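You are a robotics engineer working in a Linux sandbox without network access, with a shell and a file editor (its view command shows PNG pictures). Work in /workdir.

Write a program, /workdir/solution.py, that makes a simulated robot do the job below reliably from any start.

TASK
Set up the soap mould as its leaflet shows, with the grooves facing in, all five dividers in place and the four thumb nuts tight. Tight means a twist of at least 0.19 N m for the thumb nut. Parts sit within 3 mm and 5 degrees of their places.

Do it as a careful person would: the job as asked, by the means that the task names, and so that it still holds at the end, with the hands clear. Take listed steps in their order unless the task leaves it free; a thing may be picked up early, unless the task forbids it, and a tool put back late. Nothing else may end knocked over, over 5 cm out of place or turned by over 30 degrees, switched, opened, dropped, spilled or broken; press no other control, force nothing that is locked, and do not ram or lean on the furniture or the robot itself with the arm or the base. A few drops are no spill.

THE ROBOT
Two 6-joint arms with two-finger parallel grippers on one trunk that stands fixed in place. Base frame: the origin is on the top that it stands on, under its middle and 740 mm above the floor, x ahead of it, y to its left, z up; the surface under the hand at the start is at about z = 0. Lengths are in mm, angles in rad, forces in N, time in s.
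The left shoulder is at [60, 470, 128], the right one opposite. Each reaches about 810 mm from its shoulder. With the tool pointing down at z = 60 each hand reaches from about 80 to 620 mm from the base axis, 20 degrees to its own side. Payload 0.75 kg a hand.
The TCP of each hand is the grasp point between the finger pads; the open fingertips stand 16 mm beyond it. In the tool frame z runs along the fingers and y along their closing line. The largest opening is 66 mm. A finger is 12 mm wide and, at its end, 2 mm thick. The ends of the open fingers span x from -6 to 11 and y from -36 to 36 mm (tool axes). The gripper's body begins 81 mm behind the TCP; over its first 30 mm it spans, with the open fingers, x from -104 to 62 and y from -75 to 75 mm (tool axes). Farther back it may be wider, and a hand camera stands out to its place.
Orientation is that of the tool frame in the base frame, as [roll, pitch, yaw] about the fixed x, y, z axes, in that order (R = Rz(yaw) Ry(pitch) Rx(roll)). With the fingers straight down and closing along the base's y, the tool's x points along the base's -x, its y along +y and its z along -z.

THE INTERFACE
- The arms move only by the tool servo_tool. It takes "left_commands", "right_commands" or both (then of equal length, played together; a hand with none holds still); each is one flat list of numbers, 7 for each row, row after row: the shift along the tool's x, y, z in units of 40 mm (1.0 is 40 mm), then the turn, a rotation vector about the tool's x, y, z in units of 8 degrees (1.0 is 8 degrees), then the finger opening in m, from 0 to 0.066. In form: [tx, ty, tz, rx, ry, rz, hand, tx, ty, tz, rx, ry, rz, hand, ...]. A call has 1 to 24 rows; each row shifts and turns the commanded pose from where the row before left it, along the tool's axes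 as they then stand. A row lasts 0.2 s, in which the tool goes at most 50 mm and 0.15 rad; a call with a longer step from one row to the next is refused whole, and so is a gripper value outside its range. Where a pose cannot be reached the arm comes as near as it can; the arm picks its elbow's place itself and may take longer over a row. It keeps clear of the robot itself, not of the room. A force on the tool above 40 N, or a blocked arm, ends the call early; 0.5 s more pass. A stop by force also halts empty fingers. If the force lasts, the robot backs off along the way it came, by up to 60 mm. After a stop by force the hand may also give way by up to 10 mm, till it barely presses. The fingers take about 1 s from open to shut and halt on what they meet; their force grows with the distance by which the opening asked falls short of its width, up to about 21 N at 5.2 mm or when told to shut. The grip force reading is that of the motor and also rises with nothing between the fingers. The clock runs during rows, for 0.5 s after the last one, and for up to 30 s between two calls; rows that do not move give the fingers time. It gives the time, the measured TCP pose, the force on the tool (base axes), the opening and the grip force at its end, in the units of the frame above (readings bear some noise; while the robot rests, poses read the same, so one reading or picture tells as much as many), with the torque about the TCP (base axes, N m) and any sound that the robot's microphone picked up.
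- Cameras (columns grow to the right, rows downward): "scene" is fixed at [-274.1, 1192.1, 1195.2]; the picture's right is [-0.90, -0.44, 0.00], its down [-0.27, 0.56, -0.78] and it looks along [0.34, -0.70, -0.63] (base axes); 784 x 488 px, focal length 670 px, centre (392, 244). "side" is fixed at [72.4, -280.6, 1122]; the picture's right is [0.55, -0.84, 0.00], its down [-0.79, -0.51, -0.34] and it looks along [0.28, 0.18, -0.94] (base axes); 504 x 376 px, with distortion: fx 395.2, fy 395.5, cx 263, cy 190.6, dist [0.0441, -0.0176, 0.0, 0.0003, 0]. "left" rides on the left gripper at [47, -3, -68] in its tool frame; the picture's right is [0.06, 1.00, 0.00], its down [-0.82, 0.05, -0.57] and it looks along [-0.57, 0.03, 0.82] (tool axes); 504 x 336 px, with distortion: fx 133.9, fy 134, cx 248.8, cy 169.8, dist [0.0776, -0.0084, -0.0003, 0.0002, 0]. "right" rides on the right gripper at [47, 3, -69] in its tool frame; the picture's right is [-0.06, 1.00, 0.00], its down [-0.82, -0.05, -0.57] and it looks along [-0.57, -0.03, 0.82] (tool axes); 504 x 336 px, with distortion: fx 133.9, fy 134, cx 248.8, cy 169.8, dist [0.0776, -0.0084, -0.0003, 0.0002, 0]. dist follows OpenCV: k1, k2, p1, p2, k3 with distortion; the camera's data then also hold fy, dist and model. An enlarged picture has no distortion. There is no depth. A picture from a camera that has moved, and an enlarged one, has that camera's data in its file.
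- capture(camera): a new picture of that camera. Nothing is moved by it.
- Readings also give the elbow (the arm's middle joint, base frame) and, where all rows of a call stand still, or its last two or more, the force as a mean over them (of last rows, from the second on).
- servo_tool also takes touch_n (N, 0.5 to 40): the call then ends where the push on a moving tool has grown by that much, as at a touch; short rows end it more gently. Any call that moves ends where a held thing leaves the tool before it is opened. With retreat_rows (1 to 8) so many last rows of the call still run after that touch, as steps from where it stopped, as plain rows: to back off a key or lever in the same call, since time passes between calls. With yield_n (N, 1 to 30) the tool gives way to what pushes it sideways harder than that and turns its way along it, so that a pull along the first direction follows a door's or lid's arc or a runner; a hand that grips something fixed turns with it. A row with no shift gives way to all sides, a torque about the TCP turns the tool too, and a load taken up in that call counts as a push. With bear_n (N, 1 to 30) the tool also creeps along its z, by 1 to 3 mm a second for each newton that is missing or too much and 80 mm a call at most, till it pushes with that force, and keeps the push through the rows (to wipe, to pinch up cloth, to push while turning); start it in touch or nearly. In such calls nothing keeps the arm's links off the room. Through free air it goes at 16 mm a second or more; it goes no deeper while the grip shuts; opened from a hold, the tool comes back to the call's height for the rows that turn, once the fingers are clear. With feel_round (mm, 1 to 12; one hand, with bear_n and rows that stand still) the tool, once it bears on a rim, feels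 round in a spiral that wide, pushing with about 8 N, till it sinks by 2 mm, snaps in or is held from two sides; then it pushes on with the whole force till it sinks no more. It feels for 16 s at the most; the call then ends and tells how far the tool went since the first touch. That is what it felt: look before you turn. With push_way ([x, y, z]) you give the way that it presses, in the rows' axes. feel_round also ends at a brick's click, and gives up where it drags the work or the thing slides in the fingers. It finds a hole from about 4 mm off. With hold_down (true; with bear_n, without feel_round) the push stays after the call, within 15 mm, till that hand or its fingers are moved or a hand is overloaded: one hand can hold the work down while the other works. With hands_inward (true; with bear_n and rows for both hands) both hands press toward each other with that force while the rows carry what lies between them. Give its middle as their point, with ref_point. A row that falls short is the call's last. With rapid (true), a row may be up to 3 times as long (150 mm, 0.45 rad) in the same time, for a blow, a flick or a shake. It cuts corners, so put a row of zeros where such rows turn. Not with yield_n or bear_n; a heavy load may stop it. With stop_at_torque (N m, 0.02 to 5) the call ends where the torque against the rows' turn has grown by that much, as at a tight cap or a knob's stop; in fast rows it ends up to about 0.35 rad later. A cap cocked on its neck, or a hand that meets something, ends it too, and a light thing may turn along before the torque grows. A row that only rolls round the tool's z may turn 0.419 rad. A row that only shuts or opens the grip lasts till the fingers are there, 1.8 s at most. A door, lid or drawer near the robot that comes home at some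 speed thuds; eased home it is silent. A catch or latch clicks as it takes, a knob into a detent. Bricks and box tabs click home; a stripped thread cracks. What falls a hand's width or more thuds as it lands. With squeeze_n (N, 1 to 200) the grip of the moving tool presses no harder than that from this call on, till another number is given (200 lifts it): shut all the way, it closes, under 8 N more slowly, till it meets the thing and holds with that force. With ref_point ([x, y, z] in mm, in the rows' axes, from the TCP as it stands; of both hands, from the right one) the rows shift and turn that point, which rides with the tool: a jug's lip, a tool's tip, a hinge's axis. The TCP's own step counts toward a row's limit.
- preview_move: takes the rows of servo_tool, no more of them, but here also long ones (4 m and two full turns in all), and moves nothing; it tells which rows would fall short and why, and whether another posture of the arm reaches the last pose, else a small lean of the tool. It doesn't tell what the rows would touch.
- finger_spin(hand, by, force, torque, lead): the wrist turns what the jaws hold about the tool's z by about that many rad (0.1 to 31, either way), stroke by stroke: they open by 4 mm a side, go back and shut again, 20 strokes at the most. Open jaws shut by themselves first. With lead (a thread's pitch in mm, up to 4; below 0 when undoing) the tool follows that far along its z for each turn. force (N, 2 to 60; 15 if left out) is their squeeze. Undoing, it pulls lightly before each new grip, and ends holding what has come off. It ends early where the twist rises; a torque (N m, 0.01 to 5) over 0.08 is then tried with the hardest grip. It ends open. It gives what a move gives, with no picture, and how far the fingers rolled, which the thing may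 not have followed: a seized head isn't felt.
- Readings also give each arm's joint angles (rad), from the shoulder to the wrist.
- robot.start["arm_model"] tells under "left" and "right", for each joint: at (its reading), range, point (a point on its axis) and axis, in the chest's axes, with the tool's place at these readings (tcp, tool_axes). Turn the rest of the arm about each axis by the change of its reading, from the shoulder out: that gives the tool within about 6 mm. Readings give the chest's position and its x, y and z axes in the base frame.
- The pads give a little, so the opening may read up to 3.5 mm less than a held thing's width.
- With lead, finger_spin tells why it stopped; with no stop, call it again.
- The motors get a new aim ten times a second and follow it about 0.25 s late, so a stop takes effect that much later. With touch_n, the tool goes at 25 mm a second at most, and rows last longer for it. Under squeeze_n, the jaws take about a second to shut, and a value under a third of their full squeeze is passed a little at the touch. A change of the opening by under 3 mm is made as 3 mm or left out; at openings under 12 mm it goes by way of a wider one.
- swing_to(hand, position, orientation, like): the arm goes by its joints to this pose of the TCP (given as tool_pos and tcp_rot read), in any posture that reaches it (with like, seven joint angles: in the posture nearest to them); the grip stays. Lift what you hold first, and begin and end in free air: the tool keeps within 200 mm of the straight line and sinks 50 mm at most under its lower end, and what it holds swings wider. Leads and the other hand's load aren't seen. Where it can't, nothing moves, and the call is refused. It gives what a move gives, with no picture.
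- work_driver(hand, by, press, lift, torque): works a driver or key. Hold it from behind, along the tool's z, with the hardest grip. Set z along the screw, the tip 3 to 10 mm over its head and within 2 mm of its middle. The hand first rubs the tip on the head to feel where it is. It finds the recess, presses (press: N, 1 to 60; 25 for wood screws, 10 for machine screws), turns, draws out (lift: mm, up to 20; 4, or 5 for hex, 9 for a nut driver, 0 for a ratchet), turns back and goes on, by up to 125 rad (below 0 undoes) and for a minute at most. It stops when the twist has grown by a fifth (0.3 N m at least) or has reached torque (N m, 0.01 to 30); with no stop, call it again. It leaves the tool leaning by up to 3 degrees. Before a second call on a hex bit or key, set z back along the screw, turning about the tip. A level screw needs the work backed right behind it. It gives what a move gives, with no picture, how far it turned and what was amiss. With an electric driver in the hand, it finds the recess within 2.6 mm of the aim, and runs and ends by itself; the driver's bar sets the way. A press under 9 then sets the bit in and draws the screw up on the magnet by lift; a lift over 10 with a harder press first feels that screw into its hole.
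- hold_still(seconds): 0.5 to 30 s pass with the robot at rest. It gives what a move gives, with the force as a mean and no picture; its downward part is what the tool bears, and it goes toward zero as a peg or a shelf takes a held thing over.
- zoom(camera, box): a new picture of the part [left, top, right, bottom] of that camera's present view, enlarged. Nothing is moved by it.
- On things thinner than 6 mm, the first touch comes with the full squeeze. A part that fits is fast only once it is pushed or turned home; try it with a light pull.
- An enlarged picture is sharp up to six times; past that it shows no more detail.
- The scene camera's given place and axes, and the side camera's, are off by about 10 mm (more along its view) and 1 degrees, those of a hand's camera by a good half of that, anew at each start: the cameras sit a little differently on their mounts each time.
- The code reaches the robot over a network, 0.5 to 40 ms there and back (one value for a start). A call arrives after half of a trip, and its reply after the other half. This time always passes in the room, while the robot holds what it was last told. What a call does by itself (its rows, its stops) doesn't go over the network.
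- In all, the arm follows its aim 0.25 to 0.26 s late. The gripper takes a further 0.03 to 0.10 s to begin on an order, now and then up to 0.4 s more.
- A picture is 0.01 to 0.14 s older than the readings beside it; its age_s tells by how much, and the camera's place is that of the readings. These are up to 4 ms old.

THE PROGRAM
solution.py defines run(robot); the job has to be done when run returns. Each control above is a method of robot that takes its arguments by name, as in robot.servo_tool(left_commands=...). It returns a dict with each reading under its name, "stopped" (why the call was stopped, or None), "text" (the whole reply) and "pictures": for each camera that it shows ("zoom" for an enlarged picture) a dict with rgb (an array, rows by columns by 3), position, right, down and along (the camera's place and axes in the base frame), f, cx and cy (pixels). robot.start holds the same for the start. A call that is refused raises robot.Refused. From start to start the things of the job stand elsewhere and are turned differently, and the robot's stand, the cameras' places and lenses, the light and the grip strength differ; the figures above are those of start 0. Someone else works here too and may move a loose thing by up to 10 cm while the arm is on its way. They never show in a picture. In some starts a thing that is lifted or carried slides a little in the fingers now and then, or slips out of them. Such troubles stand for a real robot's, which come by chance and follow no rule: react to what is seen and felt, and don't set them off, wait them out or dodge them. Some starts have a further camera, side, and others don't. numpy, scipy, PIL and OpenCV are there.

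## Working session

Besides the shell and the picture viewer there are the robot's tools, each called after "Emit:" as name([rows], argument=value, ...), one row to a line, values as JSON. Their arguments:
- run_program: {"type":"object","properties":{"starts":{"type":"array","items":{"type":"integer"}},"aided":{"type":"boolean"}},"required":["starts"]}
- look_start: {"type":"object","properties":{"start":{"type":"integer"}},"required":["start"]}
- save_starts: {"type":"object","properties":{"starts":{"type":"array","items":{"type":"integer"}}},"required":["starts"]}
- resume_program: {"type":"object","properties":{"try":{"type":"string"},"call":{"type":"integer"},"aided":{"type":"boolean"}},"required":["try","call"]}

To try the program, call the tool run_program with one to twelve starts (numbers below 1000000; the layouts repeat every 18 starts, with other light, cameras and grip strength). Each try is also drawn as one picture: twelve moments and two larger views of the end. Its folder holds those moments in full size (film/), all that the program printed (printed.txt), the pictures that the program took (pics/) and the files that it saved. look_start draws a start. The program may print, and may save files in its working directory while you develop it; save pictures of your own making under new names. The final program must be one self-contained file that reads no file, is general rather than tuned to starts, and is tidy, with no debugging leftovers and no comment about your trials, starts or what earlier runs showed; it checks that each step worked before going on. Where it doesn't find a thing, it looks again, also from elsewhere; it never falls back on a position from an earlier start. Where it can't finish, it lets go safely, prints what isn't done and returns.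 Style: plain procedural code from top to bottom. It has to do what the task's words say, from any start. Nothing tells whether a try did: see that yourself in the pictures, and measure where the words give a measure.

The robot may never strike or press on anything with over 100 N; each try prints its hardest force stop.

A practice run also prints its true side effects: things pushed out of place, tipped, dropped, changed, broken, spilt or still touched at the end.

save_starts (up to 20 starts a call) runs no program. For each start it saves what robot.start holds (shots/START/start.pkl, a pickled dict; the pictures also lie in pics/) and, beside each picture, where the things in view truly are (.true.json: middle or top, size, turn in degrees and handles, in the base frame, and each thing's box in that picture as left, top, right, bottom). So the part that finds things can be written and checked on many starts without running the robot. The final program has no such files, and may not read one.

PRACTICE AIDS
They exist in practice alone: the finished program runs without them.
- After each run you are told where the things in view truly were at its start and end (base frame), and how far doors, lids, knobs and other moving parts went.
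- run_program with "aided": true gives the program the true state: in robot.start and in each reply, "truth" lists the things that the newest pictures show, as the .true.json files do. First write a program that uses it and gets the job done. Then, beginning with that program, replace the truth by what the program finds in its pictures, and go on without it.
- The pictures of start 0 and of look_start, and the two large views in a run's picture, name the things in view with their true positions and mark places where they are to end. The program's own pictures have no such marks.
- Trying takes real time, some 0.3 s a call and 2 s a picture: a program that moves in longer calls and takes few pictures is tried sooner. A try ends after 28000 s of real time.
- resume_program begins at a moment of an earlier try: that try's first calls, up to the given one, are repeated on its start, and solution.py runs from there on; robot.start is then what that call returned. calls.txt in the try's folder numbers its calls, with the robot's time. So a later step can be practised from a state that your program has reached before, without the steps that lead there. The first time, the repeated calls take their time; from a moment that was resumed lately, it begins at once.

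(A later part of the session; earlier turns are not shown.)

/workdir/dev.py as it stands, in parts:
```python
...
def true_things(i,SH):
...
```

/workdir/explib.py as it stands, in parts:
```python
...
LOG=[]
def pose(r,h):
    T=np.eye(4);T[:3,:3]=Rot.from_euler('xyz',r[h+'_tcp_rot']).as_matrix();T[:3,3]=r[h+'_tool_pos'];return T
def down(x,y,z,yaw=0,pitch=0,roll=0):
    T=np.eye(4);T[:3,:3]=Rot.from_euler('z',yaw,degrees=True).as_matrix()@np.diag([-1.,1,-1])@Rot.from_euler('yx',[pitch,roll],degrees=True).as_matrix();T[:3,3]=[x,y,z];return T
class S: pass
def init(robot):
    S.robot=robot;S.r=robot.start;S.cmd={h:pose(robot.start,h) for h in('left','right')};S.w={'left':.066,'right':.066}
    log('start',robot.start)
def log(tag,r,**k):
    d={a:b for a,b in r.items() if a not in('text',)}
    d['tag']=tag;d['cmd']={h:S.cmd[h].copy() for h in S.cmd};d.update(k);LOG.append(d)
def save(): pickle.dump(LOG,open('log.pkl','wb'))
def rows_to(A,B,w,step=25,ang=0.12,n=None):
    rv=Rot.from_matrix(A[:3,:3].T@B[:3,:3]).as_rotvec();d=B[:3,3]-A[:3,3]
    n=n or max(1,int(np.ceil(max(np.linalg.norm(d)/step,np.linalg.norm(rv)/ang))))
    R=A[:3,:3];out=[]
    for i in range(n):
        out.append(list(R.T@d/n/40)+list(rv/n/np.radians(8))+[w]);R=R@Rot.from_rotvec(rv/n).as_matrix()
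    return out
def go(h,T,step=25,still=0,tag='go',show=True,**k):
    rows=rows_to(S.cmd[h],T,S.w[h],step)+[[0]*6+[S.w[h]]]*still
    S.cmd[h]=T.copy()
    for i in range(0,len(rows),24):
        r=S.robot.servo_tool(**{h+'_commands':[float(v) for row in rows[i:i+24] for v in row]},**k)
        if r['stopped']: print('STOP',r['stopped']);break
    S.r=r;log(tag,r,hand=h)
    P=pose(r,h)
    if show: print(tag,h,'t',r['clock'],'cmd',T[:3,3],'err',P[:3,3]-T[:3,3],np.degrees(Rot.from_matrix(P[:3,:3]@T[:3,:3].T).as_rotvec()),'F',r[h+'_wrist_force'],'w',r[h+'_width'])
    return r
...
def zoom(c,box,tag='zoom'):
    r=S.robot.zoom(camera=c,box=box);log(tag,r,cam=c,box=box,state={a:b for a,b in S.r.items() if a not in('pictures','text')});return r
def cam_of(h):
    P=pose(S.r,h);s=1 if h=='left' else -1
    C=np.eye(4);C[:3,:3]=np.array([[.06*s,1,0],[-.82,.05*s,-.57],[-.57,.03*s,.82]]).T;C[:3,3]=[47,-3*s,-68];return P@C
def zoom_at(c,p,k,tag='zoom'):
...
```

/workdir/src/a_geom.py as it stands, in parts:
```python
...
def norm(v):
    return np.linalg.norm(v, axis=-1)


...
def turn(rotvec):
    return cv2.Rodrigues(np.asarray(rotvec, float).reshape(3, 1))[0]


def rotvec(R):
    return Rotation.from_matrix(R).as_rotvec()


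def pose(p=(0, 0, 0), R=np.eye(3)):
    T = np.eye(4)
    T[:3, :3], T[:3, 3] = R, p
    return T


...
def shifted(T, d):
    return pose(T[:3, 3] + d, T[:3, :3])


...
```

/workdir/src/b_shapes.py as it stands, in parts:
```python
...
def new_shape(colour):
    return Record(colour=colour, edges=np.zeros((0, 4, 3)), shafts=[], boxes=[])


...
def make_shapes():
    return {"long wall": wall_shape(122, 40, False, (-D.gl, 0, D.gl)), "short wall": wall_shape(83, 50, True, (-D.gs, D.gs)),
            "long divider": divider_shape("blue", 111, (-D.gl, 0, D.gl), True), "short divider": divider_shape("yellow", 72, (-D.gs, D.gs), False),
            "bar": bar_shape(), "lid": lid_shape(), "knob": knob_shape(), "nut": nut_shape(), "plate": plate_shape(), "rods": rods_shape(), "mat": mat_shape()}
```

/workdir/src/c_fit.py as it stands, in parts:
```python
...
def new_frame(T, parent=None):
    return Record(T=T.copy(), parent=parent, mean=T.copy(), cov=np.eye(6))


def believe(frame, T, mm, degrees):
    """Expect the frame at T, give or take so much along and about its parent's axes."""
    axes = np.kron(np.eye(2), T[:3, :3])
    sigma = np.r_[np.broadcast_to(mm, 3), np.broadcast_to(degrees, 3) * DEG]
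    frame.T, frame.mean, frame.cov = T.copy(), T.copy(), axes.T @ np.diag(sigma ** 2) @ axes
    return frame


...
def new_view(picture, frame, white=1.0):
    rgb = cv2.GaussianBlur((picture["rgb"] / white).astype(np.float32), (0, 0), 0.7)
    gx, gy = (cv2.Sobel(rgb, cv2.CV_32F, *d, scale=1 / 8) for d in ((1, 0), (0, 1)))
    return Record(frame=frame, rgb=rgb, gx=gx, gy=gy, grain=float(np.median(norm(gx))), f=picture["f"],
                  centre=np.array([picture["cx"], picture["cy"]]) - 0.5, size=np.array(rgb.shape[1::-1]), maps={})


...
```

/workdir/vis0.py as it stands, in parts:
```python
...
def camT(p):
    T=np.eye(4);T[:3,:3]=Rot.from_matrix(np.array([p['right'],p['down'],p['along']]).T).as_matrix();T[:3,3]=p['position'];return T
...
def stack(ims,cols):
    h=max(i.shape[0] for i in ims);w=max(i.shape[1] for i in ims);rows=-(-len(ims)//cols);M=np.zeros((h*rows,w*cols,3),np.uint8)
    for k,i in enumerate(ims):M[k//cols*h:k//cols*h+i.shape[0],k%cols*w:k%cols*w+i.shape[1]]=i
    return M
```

View /workdir/start0/pics/000_scene.png

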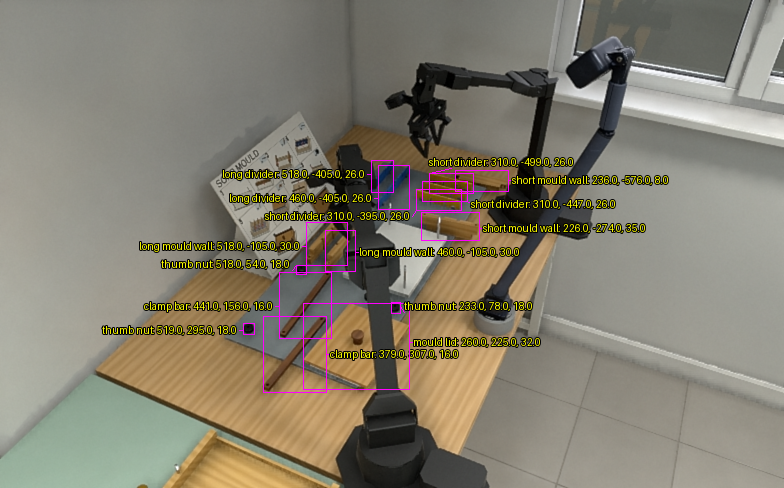

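View /workdir/v/a.png

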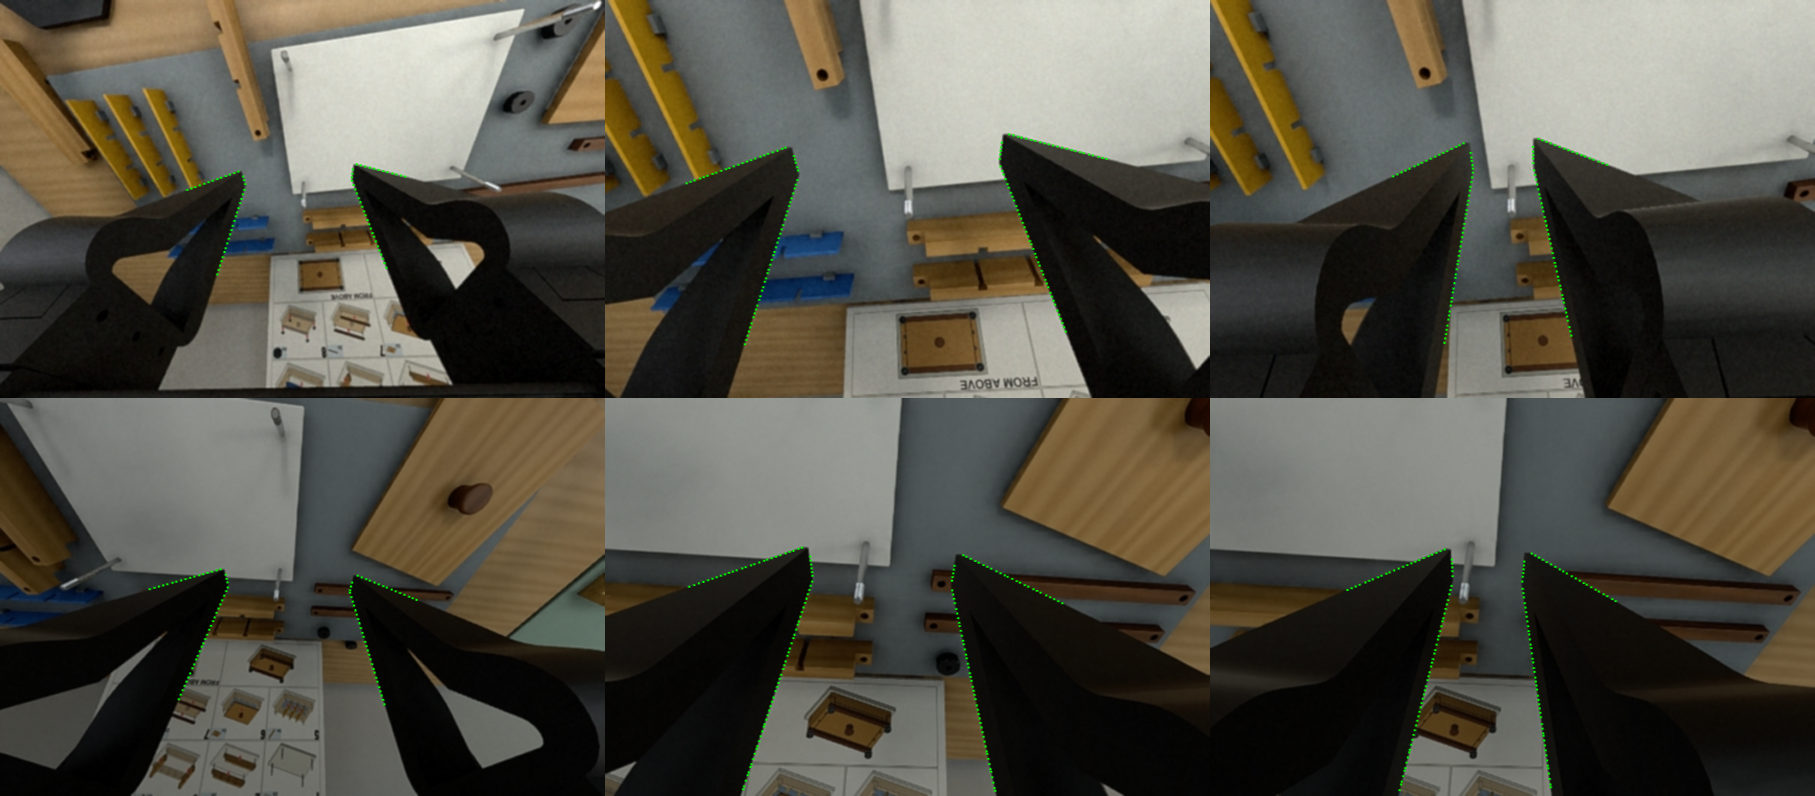

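```bash
cd /workdir && cat > t1.py <<'E'
from dev import *
for i in (0,7):
    s=pickle.load(open(f'shots/{i}/start.pkl','rb'))
    for h in('left','right'):
        m=s['arm_model'][h]
        print(i,h);[print('  ',k,np.array(v).round(3).tolist()) for k,v in m.items()]
    print(s['chest position'],s['chest axes'])
print(s.keys());print({k:v for k,v in s['pictures']['left'].items() if k!='rgb'})
for i in range(18):
    s=pickle.load(open(f'shots/{i}/start.pkl','rb'));print(i,{k:(np.round(p['position']).tolist(),round(p['f']),p['rgb'].shape[:2]) for k,p in s['pictures'].items() if k in('scene','side')},s['left_tool_pos'],s['right_tool_pos'],round(s['pictures']['left']['f']))
E
python t1.py; sed -n 1,25p m4.py
```

```text
0 left
   at [0.956, 0.562, 0.0, 0.766, 0.0, 1.837, 0.949]
   range [[-3.054, 3.054], [-1.815, 1.222], [0.0, 0.0], [0.035, 3.107], [-3.054, 3.054], [-1.833, 2.199], [-3.054, 3.054]]
   point [[60.0, 470.0, -48.0], [60.0, 470.0, 0.0], [60.0, 470.0, 0.0], [181.2, 298.2, 222.2], [293.1, 139.6, 270.3], [349.0, 60.3, 294.4], [347.6, 62.2, 189.6]]
   axis [[0.0, 0.0, -1.0], [0.817, 0.576, 0.0], [0.0, 0.0, 0.0], [0.817, 0.576, 0.0], [-0.56, 0.793, -0.241], [0.817, 0.576, -0.0], [0.013, -0.019, 1.0]]
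from dev import *
from explib import pose as rpose
SH=make_shapes();out={}
fing=new_shape('black')
for s in(-1,1):
    for z in range(-70,16,6):
        d=16-z;lo,hi=32,37+.42*d
        fing.boxes.append([(-8-.15*d,min(s*lo,s*hi),z),(8+.2*d,max(s*lo,s*hi),z+6.7)])
for i in(0,10,11):
    L=pickle.load(open(f'runs/005_start{i}/log.pkl','rb'));things=true_things(i,SH)
    prev={};ims=[]
    for k,d in enumerate(L):
        if d['tag']!='cal' or 'cam' not in d:continue
        h=d['cam'];p=d['pictures']['zoom'];C=camT(p);M=inv(rpose(d['state'],h))@C
        fr=believe(new_frame(np.eye(4)),C,10,3)
        F=Record(shape=fing,frame=new_frame(inv(M),fr))
        V=[new_view(p,fr),new_view(L[k+1]['pictures']['zoom'],fr)]
        fit(V[:1],things,[fr],things+[F],tries=60);believe(fr,fr.T,3,1);fit(V,things,[fr],things+[F],tries=4)
        m=sum(t.match*t.shown for t in things)/sum(t.shown for t in things)
        out.setdefault((i,h),[]).append(dict(C=fr.T,cov=fr.spread,given=C,M=M,st=d['state'],cmd=d['cmd'][h],m=m))
        if len(out[i,h])<5:print(i,h,round(m,2),to_vec(inv(C)@fr.T)/np.r_[1,1,1,DEG,DEG,DEG],np.sqrt(np.diag(fr.spread))/np.r_[1,1,1,DEG,DEG,DEG])
        if len(out[i,h])in(3,9):ims.append(draw(V[0],things,things+[F],1.4))
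    out[i]={k:v for k,v in L[0].items() if k!='pictures'}
cv2.imwrite('v/a.png',stack(ims,2))
pickle.dump(out,open('v/cal.pkl','wb'))Traceback (most recent call last):
  File "/workdir/t1.py", line 6, in <module>
    print(i,h);[print('  ',k,np.array(v).round(3).tolist()) for k,v in m.items()]
                             ~~~~~~~~~~~~~~~~~^^^
numpy._core._exceptions._UFuncOutputCastingError: Cannot cast ufunc 'multiply' output from dtype('float64') to dtype('bool') with casting rule 'same_kind'
```

```bash
cd /workdir && sed -i 's/np.array(v).round(3).tolist()/v/' t1.py && python t1.py | cut -c1-420
```

```text
0 left
   at [0.95644, 0.562, 0.0, 0.76585, 0.00035, 1.83678, 0.94876]
   range [[-3.05433, 3.05433], [-1.81514, 1.22173], [0.0, 0.0], [0.03491, 3.10669], [-3.05433, 3.05433], [-1.8326, 2.19911], [-3.05433, 3.05433]]
   point [[60.0, 470.0, -48.0], [60.0, 470.0, 0.0], [60.0, 470.0, 0.0], [181.2, 298.2, 222.2], [293.1, 139.6, 270.3], [349.0, 60.3, 294.4], [347.6, 62.2, 189.6]]
   axis [[0.0, 0.0, -1.0], [0.8171, 0.5764, 0.0], [0.0, 0.0, 0.0], [0.8171, 0.5764, 0.0], [-0.5595, 0.7931, -0.2407], [0.8172, 0.5764, -0.0003], [0.0134, -0.0186, 0.9997]]
   slides [False, False, False, False, False, False, False]
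   tcp [346.4, 64.0, 94.7]
   tool_axes [[-0.9999, 0.0068, 0.0128], [0.007, 0.9998, 0.0185], [-0.0126, 0.0186, -0.9997]]
0 right
   at [0.85539, -0.04398, 0.0, 1.36851, 0.0007, 1.83731, 0.85102]
   range [[-3.05433, 3.05433], [-1.81514, 1.22173], [0.0, 0.0], [0.03491, 3.10669], [-3.05433, 3.05433], [-1.8326, 2.19911], [-3.05433, 3.05433]]
   point [[60.0, -470.0, -48.0], [60.0, -470.0, 0.0], [60.0, -470.0, 0.0], [90.4, -435.1, 302.4], [217.6, -288.7, 351.1], [281.2, -215.5, 375.5], [279.8, -217.0, 270.8]]
   axis [[0.0, 0.0, 1.0], [-0.7548, 0.656, 0.0], [0.0, 0.0, 0.0], [-0.7548, 0.656, 0.0], [0.6362, 0.732, 0.2439], [-0.7549, 0.6558, 0.0007], [-0.0137, -0.0148, -0.9998]]
   slides [False, False, False, False, False, False, False]
   tcp [278.6, -218.4, 175.8]
   tool_axes [[-0.9999, -0.0036, 0.013], [-0.0037, 0.9999, -0.0147], [-0.0129, -0.0148, -0.9998]]
[-0.0, -0.1, 128.1] [[1.0, 0.0004, 0.0], [-0.0004, 1.0, 0.0], [0.0, 0.0, 1.0]]
7 left
   at [0.91752, 0.3454, 0.0, 1.11666, -0.00017, 1.70239, 0.91141]
   range [[-3.05433, 3.05433], [-1.81514, 1.22173], [0.0, 0.0], [0.03491, 3.10669], [-3.05433, 3.05433], [-1.8326, 2.19911], [-3.05433, 3.05433]]
   point [[60.0, 470.0, -48.0], [60.0, 470.0, 0.0], [60.0, 470.0, 0.0], [155.8, 344.8, 262.1], [276.7, 187.0, 283.8], [337.1, 108.0, 294.7], [335.6, 109.9, 190.0]]
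   axis [[0.0, 0.0, -1.0], [0.7941, 0.6078, 0.0], [0.0, 0.0, 0.0], [0.7941, 0.6078, 0.0], [-0.6043, 0.7894, -0.1084], [0.794, 0.6079, 0.0002], [0.0137, -0.0183, 0.9997]]
   slides [False, False, False, False, False, False, False]
   tcp [334.4, 111.7, 95.0]
   tool_axes [[-0.9999, 0.005, 0.013], [0.0053, 0.9998, 0.0183], [-0.0129, 0.0183, -0.9997]]
7 right
   at [0.86935, 0.07679, 0.0, 1.372, 0.0014, 1.71479, 0.86499]
   range [[-3.05433, 3.05433], [-1.81514, 1.22173], [0.0, 0.0], [0.03491, 3.10669], [-3.05433, 3.05433], [-1.8326, 2.19911], [-3.05433, 3.05433]]
   point [[60.0, -470.0, -48.0], [60.0, -470.0, 0.0], [60.0, -470.0, 0.0], [113.2, -407.1, 294.6], [241.3, -255.4, 318.9], [305.3, -179.6, 331.1], [303.7, -181.2, 226.4]]
   axis [[0.0, 0.0, 1.0], [-0.764, 0.6453, 0.0], [0.0, 0.0, 0.0], [-0.764, 0.6453, 0.0], [0.6405, 0.7583, 0.1217], [-0.7641, 0.6451, 0.0013], [-0.0152, -0.016, -0.9998]]
   slides [False, False, False, False, False, False, False]
   tcp [302.3, -182.8, 131.4]
   tool_axes [[-0.9999, -0.0037, 0.0145], [-0.0039, 0.9999, -0.0159], [-0.0144, -0.016, -0.9998]]
[-0.0, 0.2, 128.0] [[1.0, 0.0, 0.0], [0.0, 1.0, 0.0], [0.0, 0.0, 1.0]]
dict_keys(['stopped', 'text', 'clock', 'left_tool_pos', 'left_tcp_rot', 'left_wrist_force', 'left_moment', 'left_width', 'left_finger_force', 'left_joint angles', 'left_elbow', 'right_tool_pos', 'right_tcp_rot', 'right_wrist_force', 'right_moment', 'right_width', 'right_finger_force', 'right_joint angles', 'right_elbow', 'chest position', 'chest axes', 'pictures', 'arm_model'])
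{'position': array([287.9, 107.3, 291.7]), 'right': array([-0.06,  1.  ,  0.02]), 'down': array([0.82, 0.03, 0.57]), 'along': array([ 0.56,  0.05, -0.82]), 'f': 133.9, 'cx': 248.8, 'cy': 169.8, 'fy': 134.0, 'dist': array([ 0.08, -0.01, -0.  ,  0.  ,  0.  ]), 'model': 'radial', 'age_s': 0.015}
0 {'scene': ([-274.0, 1192.0, 1195.0], 670, (488, 784)), 'side': ([72.0, -281.0, 1122.0], 395, (376, 504))} [346.4, 64.0, 222.7] [278.6, -218.4, 303.9] 134
1 {'scene': ([20.0, 448.0, 931.0], 614, (488, 784)), 'side': ([536.0, -306.0, 1403.0], 457, (376, 504))} [299.7, 188.7, 258.8] [273.3, -90.1, 274.6] 134
2 {'scene': ([-443.0, 1131.0, 1288.0], 670, (488, 784)), 'side': ([114.0, -59.0, 1127.0], 366, (376, 504))} [352.0, 225.9, 224.3] [339.5, -91.6, 222.6] 134
3 {'scene': ([-52.0, 714.0, 1282.0], 670, (488, 784)), 'side': ([19.0, 117.0, 1156.0], 437, (376, 504))} [324.8, 138.2, 223.8] [334.0, -109.0, 223.1] 134
4 {'scene': ([580.0, 784.0, 1113.0], 626, (488, 784)), 'side': ([93.0, 147.0, 1067.0], 368, (376, 504))} [340.3, 92.2, 223.4] [313.0, -165.0, 278.7] 134
5 {'scene': ([104.0, 578.0, 874.0], 469, (488, 784)), 'side': ([-64.0, 25.0, 1436.0], 518, (376, 504))} [335.2, 109.7, 223.4] [354.8, -220.4, 224.2] 134
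6 {'scene': ([-210.0, 955.0, 1513.0], 670, (488, 784)), 'side': ([-20.0, 146.0, 1442.0], 518, (376, 504))} [297.2, 192.2, 279.5] [323.4, -139.1, 223.6] 134
7 {'scene': ([106.0, 534.0, 940.0], 484, (488, 784)), 'side': ([-31.0, 170.0, 1434.0], 518, (376, 504))} [334.4, 111.6, 223.0] [302.5, -182.9, 259.5] 134
8 {'scene': ([608.0, 574.0, 932.0], 417, (488, 784)), 'side': ([91.0, -20.0, 1126.0], 406, (376, 504))} [328.7, 129.5, 255.0] [339.8, -89.6, 222.8] 134
9 {'scene': ([126.0, 453.0, 946.0], 568, (488, 784)), 'side': ([658.0, -162.0, 1064.0], 422, (376, 504))} [336.1, 107.4, 223.4] [364.7, -203.6, 224.2] 134
10 {'scene': ([650.0, -434.0, 944.0], 462, (488, 784)), 'side': ([-3.0, -32.0, 1440.0], 518, (376, 504))} [295.8, 193.8, 293.7] [339.9, -89.3, 223.2] 134
11 {'scene': ([631.0, 801.0, 662.0], 487, (488, 784)), 'side': ([-32.0, 319.0, 1393.0], 518, (376, 504))} [380.5, 252.4, 224.7] [344.3, -71.5, 222.1] 134
12 {'scene': ([-504.0, 1103.0, 1163.0], 670, (488, 784)), 'side': ([403.0, 62.0, 1116.0], 381, (376, 504))} [318.3, 153.5, 224.0] [332.0, -117.1, 262.1] 134
13 {'scene': ([521.0, 1140.0, 855.0], 670, (488, 784)), 'side': ([-73.0, 321.0, 1394.0], 518, (376, 504))} [300.8, 186.8, 280.5] [334.6, -108.0, 223.2] 134
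14 {'scene': ([641.0, 605.0, 846.0], 438, (488, 784)), 'side': ([-58.0, 331.0, 1384.0], 518, (376, 504))} [305.9, 177.8, 266.9] [339.8, -90.3, 222.8] 134
15 {'scene': ([422.0, 884.0, 719.0], 449, (488, 784)), 'side': ([50.0, 173.0, 1126.0], 409, (376, 504))} [312.5, 166.7, 270.6] [338.1, -97.9, 223.1] 134
16 {'scene': ([81.0, 463.0, 948.0], 505, (488, 784)), 'side': ([605.0, -335.0, 1065.0], 395, (376, 504))} [342.1, 86.8, 222.4] [329.9, -256.9, 281.7] 134
17 {'scene': ([471.0, 767.0, 1160.0], 617, (488, 784)), 'side': ([84.0, -21.0, 1142.0], 430, (376, 504))} [343.6, 77.2, 222.4] [281.0, -215.7, 313.4] 134
```

```bash
cd /workdir && cat > kin2.py <<'E'
UPPER_ARM, FOREARM, HAND = np.array([60., 0, 300]), 300, 200
def forward(q):
    upper = turn(q[0] * Z) @ turn(q[1] * Y)
    fore = upper @ turn(q[2] * Y)
    R = fore @ turn(q[3] * Z) @ turn(q[4] * Y) @ turn(q[5] * Z)
    return pose(upper @ UPPER_ARM + FOREARM * fore[:, 2] + HAND * R[:, 2], R)
def inverse(T):
    x, y, z = T[:3, 3] - HAND * T[:3, 2]
    upper, crook = norm(UPPER_ARM), np.arctan2(UPPER_ARM[0], UPPER_ARM[2])
    bend = np.arccos(np.clip((x * x + y * y + z * z - upper ** 2 - FOREARM ** 2) / (2 * upper * FOREARM), -1, 1))
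    lift = np.arctan2(np.hypot(x, y), z) - np.arctan2(FOREARM * np.sin(bend), upper + FOREARM * np.cos(bend))
    heading = np.arctan2(y, x)
    W = (turn(heading * Z) @ turn((lift + bend) * Y)).T @ T[:3, :3]
    return np.array([heading, lift - crook, bend + crook, np.arctan2(W[1, 2], W[0, 2]), np.arccos(np.clip(W[2, 2], -1, 1)), np.arctan2(W[2, 1], -W[2, 0])])
E
cat > e4.py <<'E'
import os,time
def rpose(r,h):
    T=np.eye(4);T[:3,:3]=Rot.from_euler('xyz',r[h+'_tcp_rot']).as_matrix();T[:3,3]=r[h+'_tool_pos'];return T
def run(robot):
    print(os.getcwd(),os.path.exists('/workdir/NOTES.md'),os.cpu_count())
    init(robot)
    SH={'left':np.array([60,470,128.]),'right':np.array([60,-470,128.])}
    Q=lambda T,h: inverse(shifted(T,-SH[h]))
    F=lambda q,h: shifted(forward(q),SH[h])
    y0=[x['centre'][1] for x in robot.start['truth'] if x['name']=='long divider'][0]+300
    def path(h,Ts,tag,**k):
        rows=[]
        for T in Ts: rows+=rows_to(S.cmd[h],T,S.w[h],30);S.cmd[h]=T
        for i in range(0,len(rows),24): r=robot.servo_tool(**{h+'_commands':[float(v) for row in rows[i:i+24] for v in row]},**k)
        S.r=r;log(tag,r,hand=h);return r
    err=lambda h: ((Q(rpose(S.r,h),h)-Q(S.cmd[h],h))*1000).round(1)
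    go('left',down(300,400,300))
    h='right'
    T=down(300,y0-100,170);r=robot.swing_to(hand=h,position=T[:3,3].tolist(),orientation=Rot.from_matrix(T[:3,:3]).as_euler('xyz').tolist());S.r=r;S.cmd[h]=T
    print('swing',r['clock'],err(h),r['text'][:200])
    go(h,T,still=3);print(err(h))
    A=np.array([12,26,20,8,8,14])/1000
    rng=np.random.default_rng(1)
    for T in (down(300,y0-100,170),down(388,y0-40,150,90),down(238,y0-20,150,-90),down(300,y0-250,120,0)):
        q=Q(T,h);sd=np.sign(Q(shifted(T,-10*Z),h)-q+1e-5);print('q',q,sd)
        for s in (sd,-sd):
            path(h,[F(q-s*A,h)]*2+[T]*2,'ap');print('  ',s,err(h),S.r[h+'_wrist_force'])
            path(h,[T]*10,'ap');print('   later',err(h))
        for k in range(6):
            T2=shifted(T,rng.uniform(-1.5,1.5,3));q=Q(T2,h)
            path(h,[F(q-sd*A,h)]*2+[T2]*2,'fineA');zoom(h,[0,0,504,336],'fineA')
        for k in range(6):
            T2=shifted(T,rng.uniform(-1.5,1.5,3));q=Q(T2,h)
            path(h,[F(q+sd*A*a,h) for a in(-.9,-.9,.75,.75,-.55,-.55,.42,.42,-.3,-.3,.2,.2,0)],'fineD');zoom(h,[0,0,504,336],'fineD')
    # stiffness against the plate
    T=down(313,y0-60,70);go(h,T,still=2)
    for z in (52,48,45,42,39,36,33,30,27,33,39,45,52,60):
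        T=down(313,y0-60,z);go(h,T,still=2,tag='press')
    go(h,down(313,y0-60,70),still=2)
    go(h,down(313,y0-60,20),step=5,touch_n=4,tag='touch');print(S.r['text'][:300])
    go(h,S.cmd[h],still=3,tag='after');go(h,down(313,y0-60,120),still=3,tag='up100')
    S.cmd[h]=rpose(S.r,h)
    # hull pictures
    go('left',down(313,y0+230,130,90,-30))
    for yaw in (0,30,60,90,120,150,-30):
        go(h,down(313,y0-10,110,yaw),show=False)
        zoom_at('scene',(313,y0-10,150),6,'hull');zoom_at('left',(313,y0-10,130),3,'hull')
    save()
E
cat src/a_geom.py kin2.py explib.py e4.py | sed 's/^def pose(r,h):/def rp_(r,h):/; s/pose(robot.start,h)/rp_(robot.start,h)/; s/P=pose(r,h)/P=rp_(r,h)/; s/P=pose(S.r,h)/P=rp_(S.r,h)/' > solution.py; python -c "import solution"
```

```text
(no output)
```

Emit:
run_program(starts=[11], aided=true)

```text
start 11: the program ran to its end; ended at 202 s after 158 calls; force stops 0; side effects: none; picture: runs/006_start11/film.png
truly, at the start (base frame, mm): long mould wall middle [460.0, 45.0, 30.0], turned -90.0 degrees; short mould wall middle [303.0, -133.0, 35.0], turned 180.0 degrees; long divider middle [460.0, -255.0, 26.0], turned -90.0 degrees; clamp bar middle [425.0, 340.0, 16.0], turned -90.0 degrees; long mould wall middle [518.0, 45.0, 30.0], turned 90.0 degrees; short mould wall middle [351.0, -188.0, 35.0], turned 6.0 degrees; long divider middle [518.0, -255.0, 26.0], turned -90.0 degrees; clamp bar middle [475.0, 340.0, 16.0], turned -90.0 degrees; short divider middle [310.0, -245.0, 26.0], turned 0.0 degrees; short divider middle [310.0, -297.0, 26.0], turned 0.0 degrees; short divider middle [310.0, -349.0, 26.0], turned 0.0 degrees; mould lid middle [276.0, 371.0, 32.0], turned -18.0 degrees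; thumb nut middle [576.0, 322.0, 10.0], turned 179.0 degrees; thumb nut middle [530.0, 370.0, 18.0], turned -90.0 degrees; thumb nut middle [551.0, 460.0, 18.0], turned -151.0 degrees; thumb nut middle [530.0, 250.0, 18.0], turned -90.0 degrees
truly, at the end (base frame, mm): long mould wall middle [460.0, 45.0, 30.0], turned -90.0 degrees; short mould wall middle [303.0, -133.0, 35.0], turned 180.0 degrees; long divider middle [460.0, -255.0, 26.0], turned -90.0 degrees; clamp bar middle [425.0, 340.0, 16.0], turned -90.0 degrees; long mould wall middle [518.0, 45.0, 30.0], turned 90.0 degrees; short mould wall middle [351.0, -188.0, 35.0], turned 6.0 degrees; long divider middle [518.0, -255.0, 26.0], turned -90.0 degrees; clamp bar middle [475.0, 340.0, 16.0], turned -90.0 degrees; short divider middle [310.0, -245.0, 26.0], turned 0.0 degrees; short divider middle [310.0, -297.0, 26.0], turned 0.0 degrees; short divider middle [310.0, -349.0, 26.0], turned 0.0 degrees; mould lid middle [276.0, 371.0, 32.0], turned -18.0 degrees; thumb nut middle [576.0, 323.0, 10.0], turned 179.0 degrees; thumb nut middle [530.0, 370.0, 18.0], turned -90.0 degrees; thumb nut middle [551.0, 460.0, 18.0], turned -151.0 degrees; thumb nut middle [530.0, 250.0, 18.0], turned -90.0 degrees
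 -1.2   0.27] F [1.3, 2.6, 3.0] w 66.0
press right t 162.6 cmd [313. -15.  48.] err [  0.6 -13.1   8.7] [ 1.01 -1.2   0.27] F [2.4, 2.5, 4.0] w 66.0
press right t 163.8 cmd [313. -15.  45.] err [  1.1 -12.6   9. ] [ 1.01 -1.2   0.27] F [0.8, 1.9, 4.2] w 66.0
press right t 164.9 cmd [313. -15.  42.] err [  0.9 -12.5   8.2] [ 1.01 -1.2   0.27] F [1.7, 1.5, 3.1] w 66.0
press right t 166.0 cmd [313. -15.  39.] err [  1.2 -12.    8.3] [ 1.07 -1.31  0.33] F [1.3, 1.3, 5.0] w 66.0
press right t 167.2 cmd [313. -15.  36.] err [  1.1 -12.7   8.8] [ 1.01 -1.2   0.27] F [1.5, 1.9, 3.9] w 66.0
press right t 168.3 cmd [313. -15.  33.] err [  1.  -12.4  10. ] [ 1.13 -1.26  0.28] F [1.5, 1.3, 7.6] w 65.4
press right t 169.4 cmd [313. -15.  30.] err [  1.  -12.3  12.9] [ 1.13 -1.26  0.28] F [0.6, -0.4, 11.0] w 65.4
press right t 170.6 cmd [313. -15.  27.] err [  1.  -12.3  15.9] [ 1.13 -1.26  0.28] F [1.3, 1.8, 15.3] w 65.4
press right t 171.7 cmd [313. -15.  33.] err [  1.  -12.3  10. ] [ 1.13 -1.26  0.28] F [-0.8, -2.1, 5.9] w 65.4
press right t 172.8 cmd [313. -15.  39.] err [  0.6 -13.4   4.4] [ 0.72 -1.09  0.21] F [-2.8, -4.2, 0.6] w 66.0
press right t 174.0 cmd [313. -15.  45.] err [ -1.1 -16.3  -1.5] [-0.09 -0.63  0.21] F [-3.5, -5.0, -2.0] w 66.0
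press right t 175.1 cmd [313. -15.  52.] err [ -2.  -17.6  -6.8] [-0.61 -0.29  0.2 ] F [-0.9, -3.8, -3.6] w 66.0
press right t 176.2 cmd [313. -15.  60.] err [ -2.2 -18.3 -10.3] [-1.01 -0.12  0.2 ] F [-0.3, -0.1, -5.9] w 66.0
go right t 177.4 cmd [313. -15.  70.] err [ -2.  -18.  -10.5] [-1.01 -0.12  0.2 ] F [0.3, -0.2, -6.4] w 66.0
STOP stopped in row 3 (right hand): the force on the tool changed by as much as was asked; the commanded pose now lies on the row's line, as far along as the tool got
touch right t 178.6 cmd [313. -15.  20.] err [ -0.5 -14.9  39.6] [-0.09 -0.63  0.21] F [2.5, 4.4, 0.7] w 66.0
clock: 178.6
left_tool_pos: [298.8, 400.5, 298.9]
left_tcp_rot: [-3.136, 0.002, -3.14]
left_wrist_force: [-0.5, 0.5, -0.1]
left_moment: [0.01, -0.02, -0.01]
left_width: 66.0
left_finger_force: 0.0
left_joint angles: [0.279, -0.34, 0.0, 1.682, 0.005, 1.796, 0.281]
left_elbow: [17.8, 482.0, 430.9]
rig
after right t 179.9 cmd [313. -15.  20.] err [ -0.1 -13.7  39.2] [ 0.32 -0.69  0.21] F [3.8, 7.2, 1.5] w 66.0
up100 right t 181.8 cmd [313. -15. 120.] err [ -2.  -16.6  29. ] [-0.78 -0.11 -0.02] F [-0.9, -1.1, -5.1] w 66.0
go left t 185.2 cmd [313. 275. 130.] err [-0.2  3.8  0.1] [ 0.2  -0.28  0.06] F [-4.5, 8.0, -1.5] w 66.0
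```

```bash
cd /workdir && head -62 runs/006_start11/printed.txt | cut -c1-170; python - <<'E'
from dev import *
exec(open('kin2.py').read())
from explib import pose as rp
L=pickle.load(open('runs/006_start11/log.pkl','rb'));sh=np.array([60,-470,128.])
for d in L[:40]:
    if 'hand' in d and d['hand']=='right':
        q=inverse(shifted(rp(d,'right'),-sh));print(d['tag'],((q-np.array(d['right_joint angles'])[[0,1,3,4,5,6]])*1000).round(0));break
E
```

```text
/workdir/runs/006_start11 True 2
go left t 2.2 cmd [300. 400. 300.] err [ 1.7 -1.  -0.9] [-0.09 -0.11  0.09] F [5.8, -2.6, 5.0] w 66.0
swing 3.3 [-0.9 31.1  4.7  1.5 -0.7 -4.8] clock: 3.3
left_tool_pos: [300.5, 399.2, 298.8]
left_tcp_rot: [-3.138, 0.0, 3.141]
left_wrist_force: [6.7, -2.4, 4.6]
left_moment: [0.09, 0.06, 0.06]
left_width: 66.0
left_finger_force: 0.1
left_joint
go right t 4.6 cmd [300. -55. 170.] err [  0.   -0.2 -16.4] [-1.7   1.03  0.22] F [8.5, 14.5, 2.1] w 66.0
[-0.5 29.3  8.   0.6 -2.6 -4.4]
q [1.05 0.43 1.16 0.   1.55 1.05] [ 1.  1.  1.  1. -1.  1.]
   [ 1.  1.  1.  1. -1.  1.] [-5.6  9.7  2.9  0.7  0.1 -7.3] [3.2, 3.3, 4.1]
   later [-5.  10.4  3.4 -0.3  0.6 -6.6]
   [-1. -1. -1. -1.  1. -1.] [ 2.9 31.  20.2  2.  -2.2  5.9] [-0.2, -0.6, -5.2]
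   later [ 3.5 31.  16.2  0.8 -0.   6.6]
q [ 0.97  1.01  0.2   0.    1.94 -0.6 ] [ 1.  1.  1.  1. -1.  1.]
   [ 1.  1.  1.  1. -1.  1.] [ -7.8 -57.2  85.2  -7.9 -39.3  -5.2] [-5.8, -7.4, -0.3]
   later [ -8.  -49.4  69.7  -7.9 -31.6  -5.4]
   [-1. -1. -1. -1.  1. -1.] [ -7.6 -53.1  83.4  -4.9 -33.5  -6.9] [-6.8, -9.5, -1.2]
   later [ -7.7 -57.   85.5  -4.9 -40.3  -7.1]
q [1.23 0.64 0.88 0.   1.63 2.8 ] [ 1. -1.  1.  1. -1.  1.]
   [ 1. -1.  1.  1. -1.  1.] [ -3.2 -60.3 127.7 -19.6 -65.   -8.3] [6.4, 17.5, 2.7]
   later [ -2.9 -62.  131.  -19.6 -66.6  -7.9]
   [-1.  1. -1. -1.  1. -1.] [  1.7 -90.1 156.   -9.8 -78.9   6.7] [-3.6, -6.5, -2.5]
   later [  2.1 -89.9 155.4 -11.7 -79.2   7.2]
q [0.83 0.05 1.87 0.   1.22 0.83] [ 1.  1.  1.  1. -1.  1.]
   [ 1.  1.  1.  1. -1.  1.] [-28.2 -55.7  48.5  -4.  -22.1 -27.4] [2.3, 0.6, 4.3]
   later [-28.  -56.2  50.9  -4.  -24.  -27.2]
   [-1. -1. -1. -1.  1. -1.] [-18.4 -33.9  65.1  -1.  -25.8 -19.6] [-0.7, 0.7, -5.5]
   later [-19.4 -34.7  63.2  -0.4 -25.2 -20.9]
go right t 160.4 cmd [313. -15.  70.] err [ -1.4 -16.9   3.3] [ 0.32 -0.8   0.32] F [-6.8, -13.0, -1.1] w 66.0
press right t 161.5 cmd [313. -15.  52.] err [  1.  -12.6   8.3] [ 1.01 -1.2   0.27] F [1.3, 2.6, 3.0] w 66.0
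press right t 162.6 cmd [313. -15.  48.] err [  0.6 -13.1   8.7] [ 1.01 -1.2   0.27] F [2.4, 2.5, 4.0] w 66.0
press right t 163.8 cmd [313. -15.  45.] err [  1.1 -12.6   9. ] [ 1.01 -1.2   0.27] F [0.8, 1.9, 4.2] w 66.0
press right t 164.9 cmd [313. -15.  42.] err [  0.9 -12.5   8.2] [ 1.01 -1.2   0.27] F [1.7, 1.5, 3.1] w 66.0
press right t 166.0 cmd [313. -15.  39.] err [  1.2 -12.    8.3] [ 1.07 -1.31  0.33] F [1.3, 1.3, 5.0] w 66.0
press right t 167.2 cmd [313. -15.  36.] err [  1.1 -12.7   8.8] [ 1.01 -1.2   0.27] F [1.5, 1.9, 3.9] w 66.0
press right t 168.3 cmd [313. -15.  33.] err [  1.  -12.4  10. ] [ 1.13 -1.26  0.28] F [1.5, 1.3, 7.6] w 65.4
press right t 169.4 cmd [313. -15.  30.] err [  1.  -12.3  12.9] [ 1.13 -1.26  0.28] F [0.6, -0.4, 11.0] w 65.4
press right t 170.6 cmd [313. -15.  27.] err [  1.  -12.3  15.9] [ 1.13 -1.26  0.28] F [1.3, 1.8, 15.3] w 65.4
press right t 171.7 cmd [313. -15.  33.] err [  1.  -12.3  10. ] [ 1.13 -1.26  0.28] F [-0.8, -2.1, 5.9] w 65.4
press right t 172.8 cmd [313. -15.  39.] err [  0.6 -13.4   4.4] [ 0.72 -1.09  0.21] F [-2.8, -4.2, 0.6] w 66.0
press right t 174.0 cmd [313. -15.  45.] err [ -1.1 -16.3  -1.5] [-0.09 -0.63  0.21] F [-3.5, -5.0, -2.0] w 66.0
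press right t 175.1 cmd [313. -15.  52.] err [ -2.  -17.6  -6.8] [-0.61 -0.29  0.2 ] F [-0.9, -3.8, -3.6] w 66.0
press right t 176.2 cmd [313. -15.  60.] err [ -2.2 -18.3 -10.3] [-1.01 -0.12  0.2 ] F [-0.3, -0.1, -5.9] w 66.0
go right t 177.4 cmd [313. -15.  70.] err [ -2.  -18.  -10.5] [-1.01 -0.12  0.2 ] F [0.3, -0.2, -6.4] w 66.0
STOP stopped in row 3 (right hand): the force on the tool changed by as much as was asked; the commanded pose now lies on the row's line, as far along as the tool got
touch right t 178.6 cmd [313. -15.  20.] err [ -0.5 -14.9  39.6] [-0.09 -0.63  0.21] F [2.5, 4.4, 0.7] w 66.0
clock: 178.6
left_tool_pos: [298.8, 400.5, 298.9]
left_tcp_rot: [-3.136, 0.002, -3.14]
left_wrist_force: [-0.5, 0.5, -0.1]
left_moment: [0.01, -0.02, -0.01]
left_width: 66.0
left_finger_force: 0.0
left_joint angles: [0.279, -0.34, 0.0, 1.682, 0.005, 1.796, 0.281]
left_elbow: [17.8, 482.0, 430.9]
rig
after right t 179.9 cmd [313. -15.  20.] err [ -0.1 -13.7  39.2] [ 0.32 -0.69  0.21] F [3.8, 7.2, 1.5] w 66.0
up100 right t 181.8 cmd [313. -15. 120.] err [ -2.  -16.6  29. ] [-0.78 -0.11 -0.02] F [-0.9, -1.1, -5.1] w 66.0
go [ 1. -2.  1. -1.  1.  0.]
```

```bash
cd /workdir && cat > t2.py <<'E'
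from dev import *
exec(open('kin2.py').read())
from explib import pose as rp
L=pickle.load(open('runs/006_start11/log.pkl','rb'));sh=np.array([60,-470,128.])
SH=make_shapes();things=true_things(11,SH)
fing=new_shape('black')
for s in(-1,1):
    for z in range(-70,16,6):
        d=16-z;lo,hi=32,37+.42*d
        fing.boxes.append([(-8-.15*d,min(s*lo,s*hi),z),(8+.2*d,max(s*lo,s*hi),z+6.7)])
rows=[]
for d in L:
    if d['tag'][:4]=='fine' and 'cam' in d:
        p=d['pictures']['zoom'];C=camT(p);P=rp(d['state'],'right');M=inv(P)@C
        fr=believe(new_frame(np.eye(4)),C,10,3);F=Record(shape=fing,frame=new_frame(inv(M),fr));V=[new_view(p,fr)]
        fit(V,things,[fr],things+[F],tries=60);believe(fr,fr.T,3,1);fit(V,things,[fr],things+[F],tries=4)
        T=fr.T@inv(M);cmd=d['cmd']['right']
        rows.append((d['tag'],np.r_[T[:3,3]-cmd[:3,3],rotvec(T[:3,:3]@cmd[:3,:3].T)/DEG],np.r_[P[:3,3]-cmd[:3,3],rotvec(P[:3,:3]@cmd[:3,:3].T)/DEG],np.r_[T[:3,3]-P[:3,3],rotvec(T[:3,:3]@P[:3,:3].T)/DEG]))
for k in range(0,len(rows),6):
    print(rows[k][0],*[f'{n} {np.std([r[j] for r in rows[k:k+6]],0)}' for j,n in((1,'true-cmd'),(2,'read-cmd'),(3,'true-read'))],np.mean([r[2] for r in rows[k:k+6]],0)[:3])
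ims=[d['pictures']['zoom']['rgb'][...,::-1] for d in L if d['tag']=='hull']
cv2.imwrite('v/a.png',stack([cv2.resize(i,(560,360)) for i in ims[:12]],4))
E
python t2.py
```

```text
fineA true-cmd [0.44 0.36 1.25 0.09 0.12 0.19] read-cmd [0.36 0.34 1.22 0.09 0.14 0.18] true-read [0.23 0.05 0.23 0.03 0.02 0.02] [ 1.63 -1.72 -5.28]
fineD true-cmd [0.65 0.49 0.7  0.19 0.11 0.11] read-cmd [0.65 0.6  0.75 0.21 0.12 0.11] true-read [0.05 0.17 0.16 0.04 0.02 0.01] [ -1.19  -1.46 -12.52]
fineA true-cmd [0.44 0.18 1.43 0.31 0.16 0.02] read-cmd [0.46 0.38 1.12 0.2  0.08 0.02] true-read [0.27 0.31 0.51 0.12 0.11 0.01] [ -0.6  -16.64   2.65]
fineD true-cmd [0.97 0.66 1.81 0.17 0.13 0.09] read-cmd [0.93 0.76 1.91 0.17 0.14 0.1 ] true-read [0.18 0.2  0.29 0.03 0.04 0.02] [ -2.24 -15.12  -2.22]
fineA true-cmd [0.69 0.31 0.9  0.1  0.11 0.06] read-cmd [0.77 0.22 1.04 0.12 0.09 0.07] true-read [0.17 0.15 0.25 0.03 0.05 0.01] [  1.09 -15.23  -6.13]
fineD true-cmd [0.3  0.47 0.5  0.16 0.12 0.17] read-cmd [0.43 0.53 0.5  0.15 0.1  0.17] true-read [0.22 0.16 0.05 0.04 0.03 0.02] [ -1.69 -15.97  -1.82]
fineA true-cmd [0.23 0.29 0.56 0.06 0.18 0.08] read-cmd [0.29 0.27 0.59 0.07 0.17 0.08] true-read [0.15 0.1  0.09 0.01 0.02 0.01] [  0.53 -14.66   5.09]
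fineD true-cmd [0.37 0.62 0.38 0.12 0.13 0.14] read-cmd [0.39 0.62 0.4  0.11 0.13 0.14] true-read [0.26 0.17 0.08 0.08 0.03 0.01] [ -2.28 -15.6    0.09]
```

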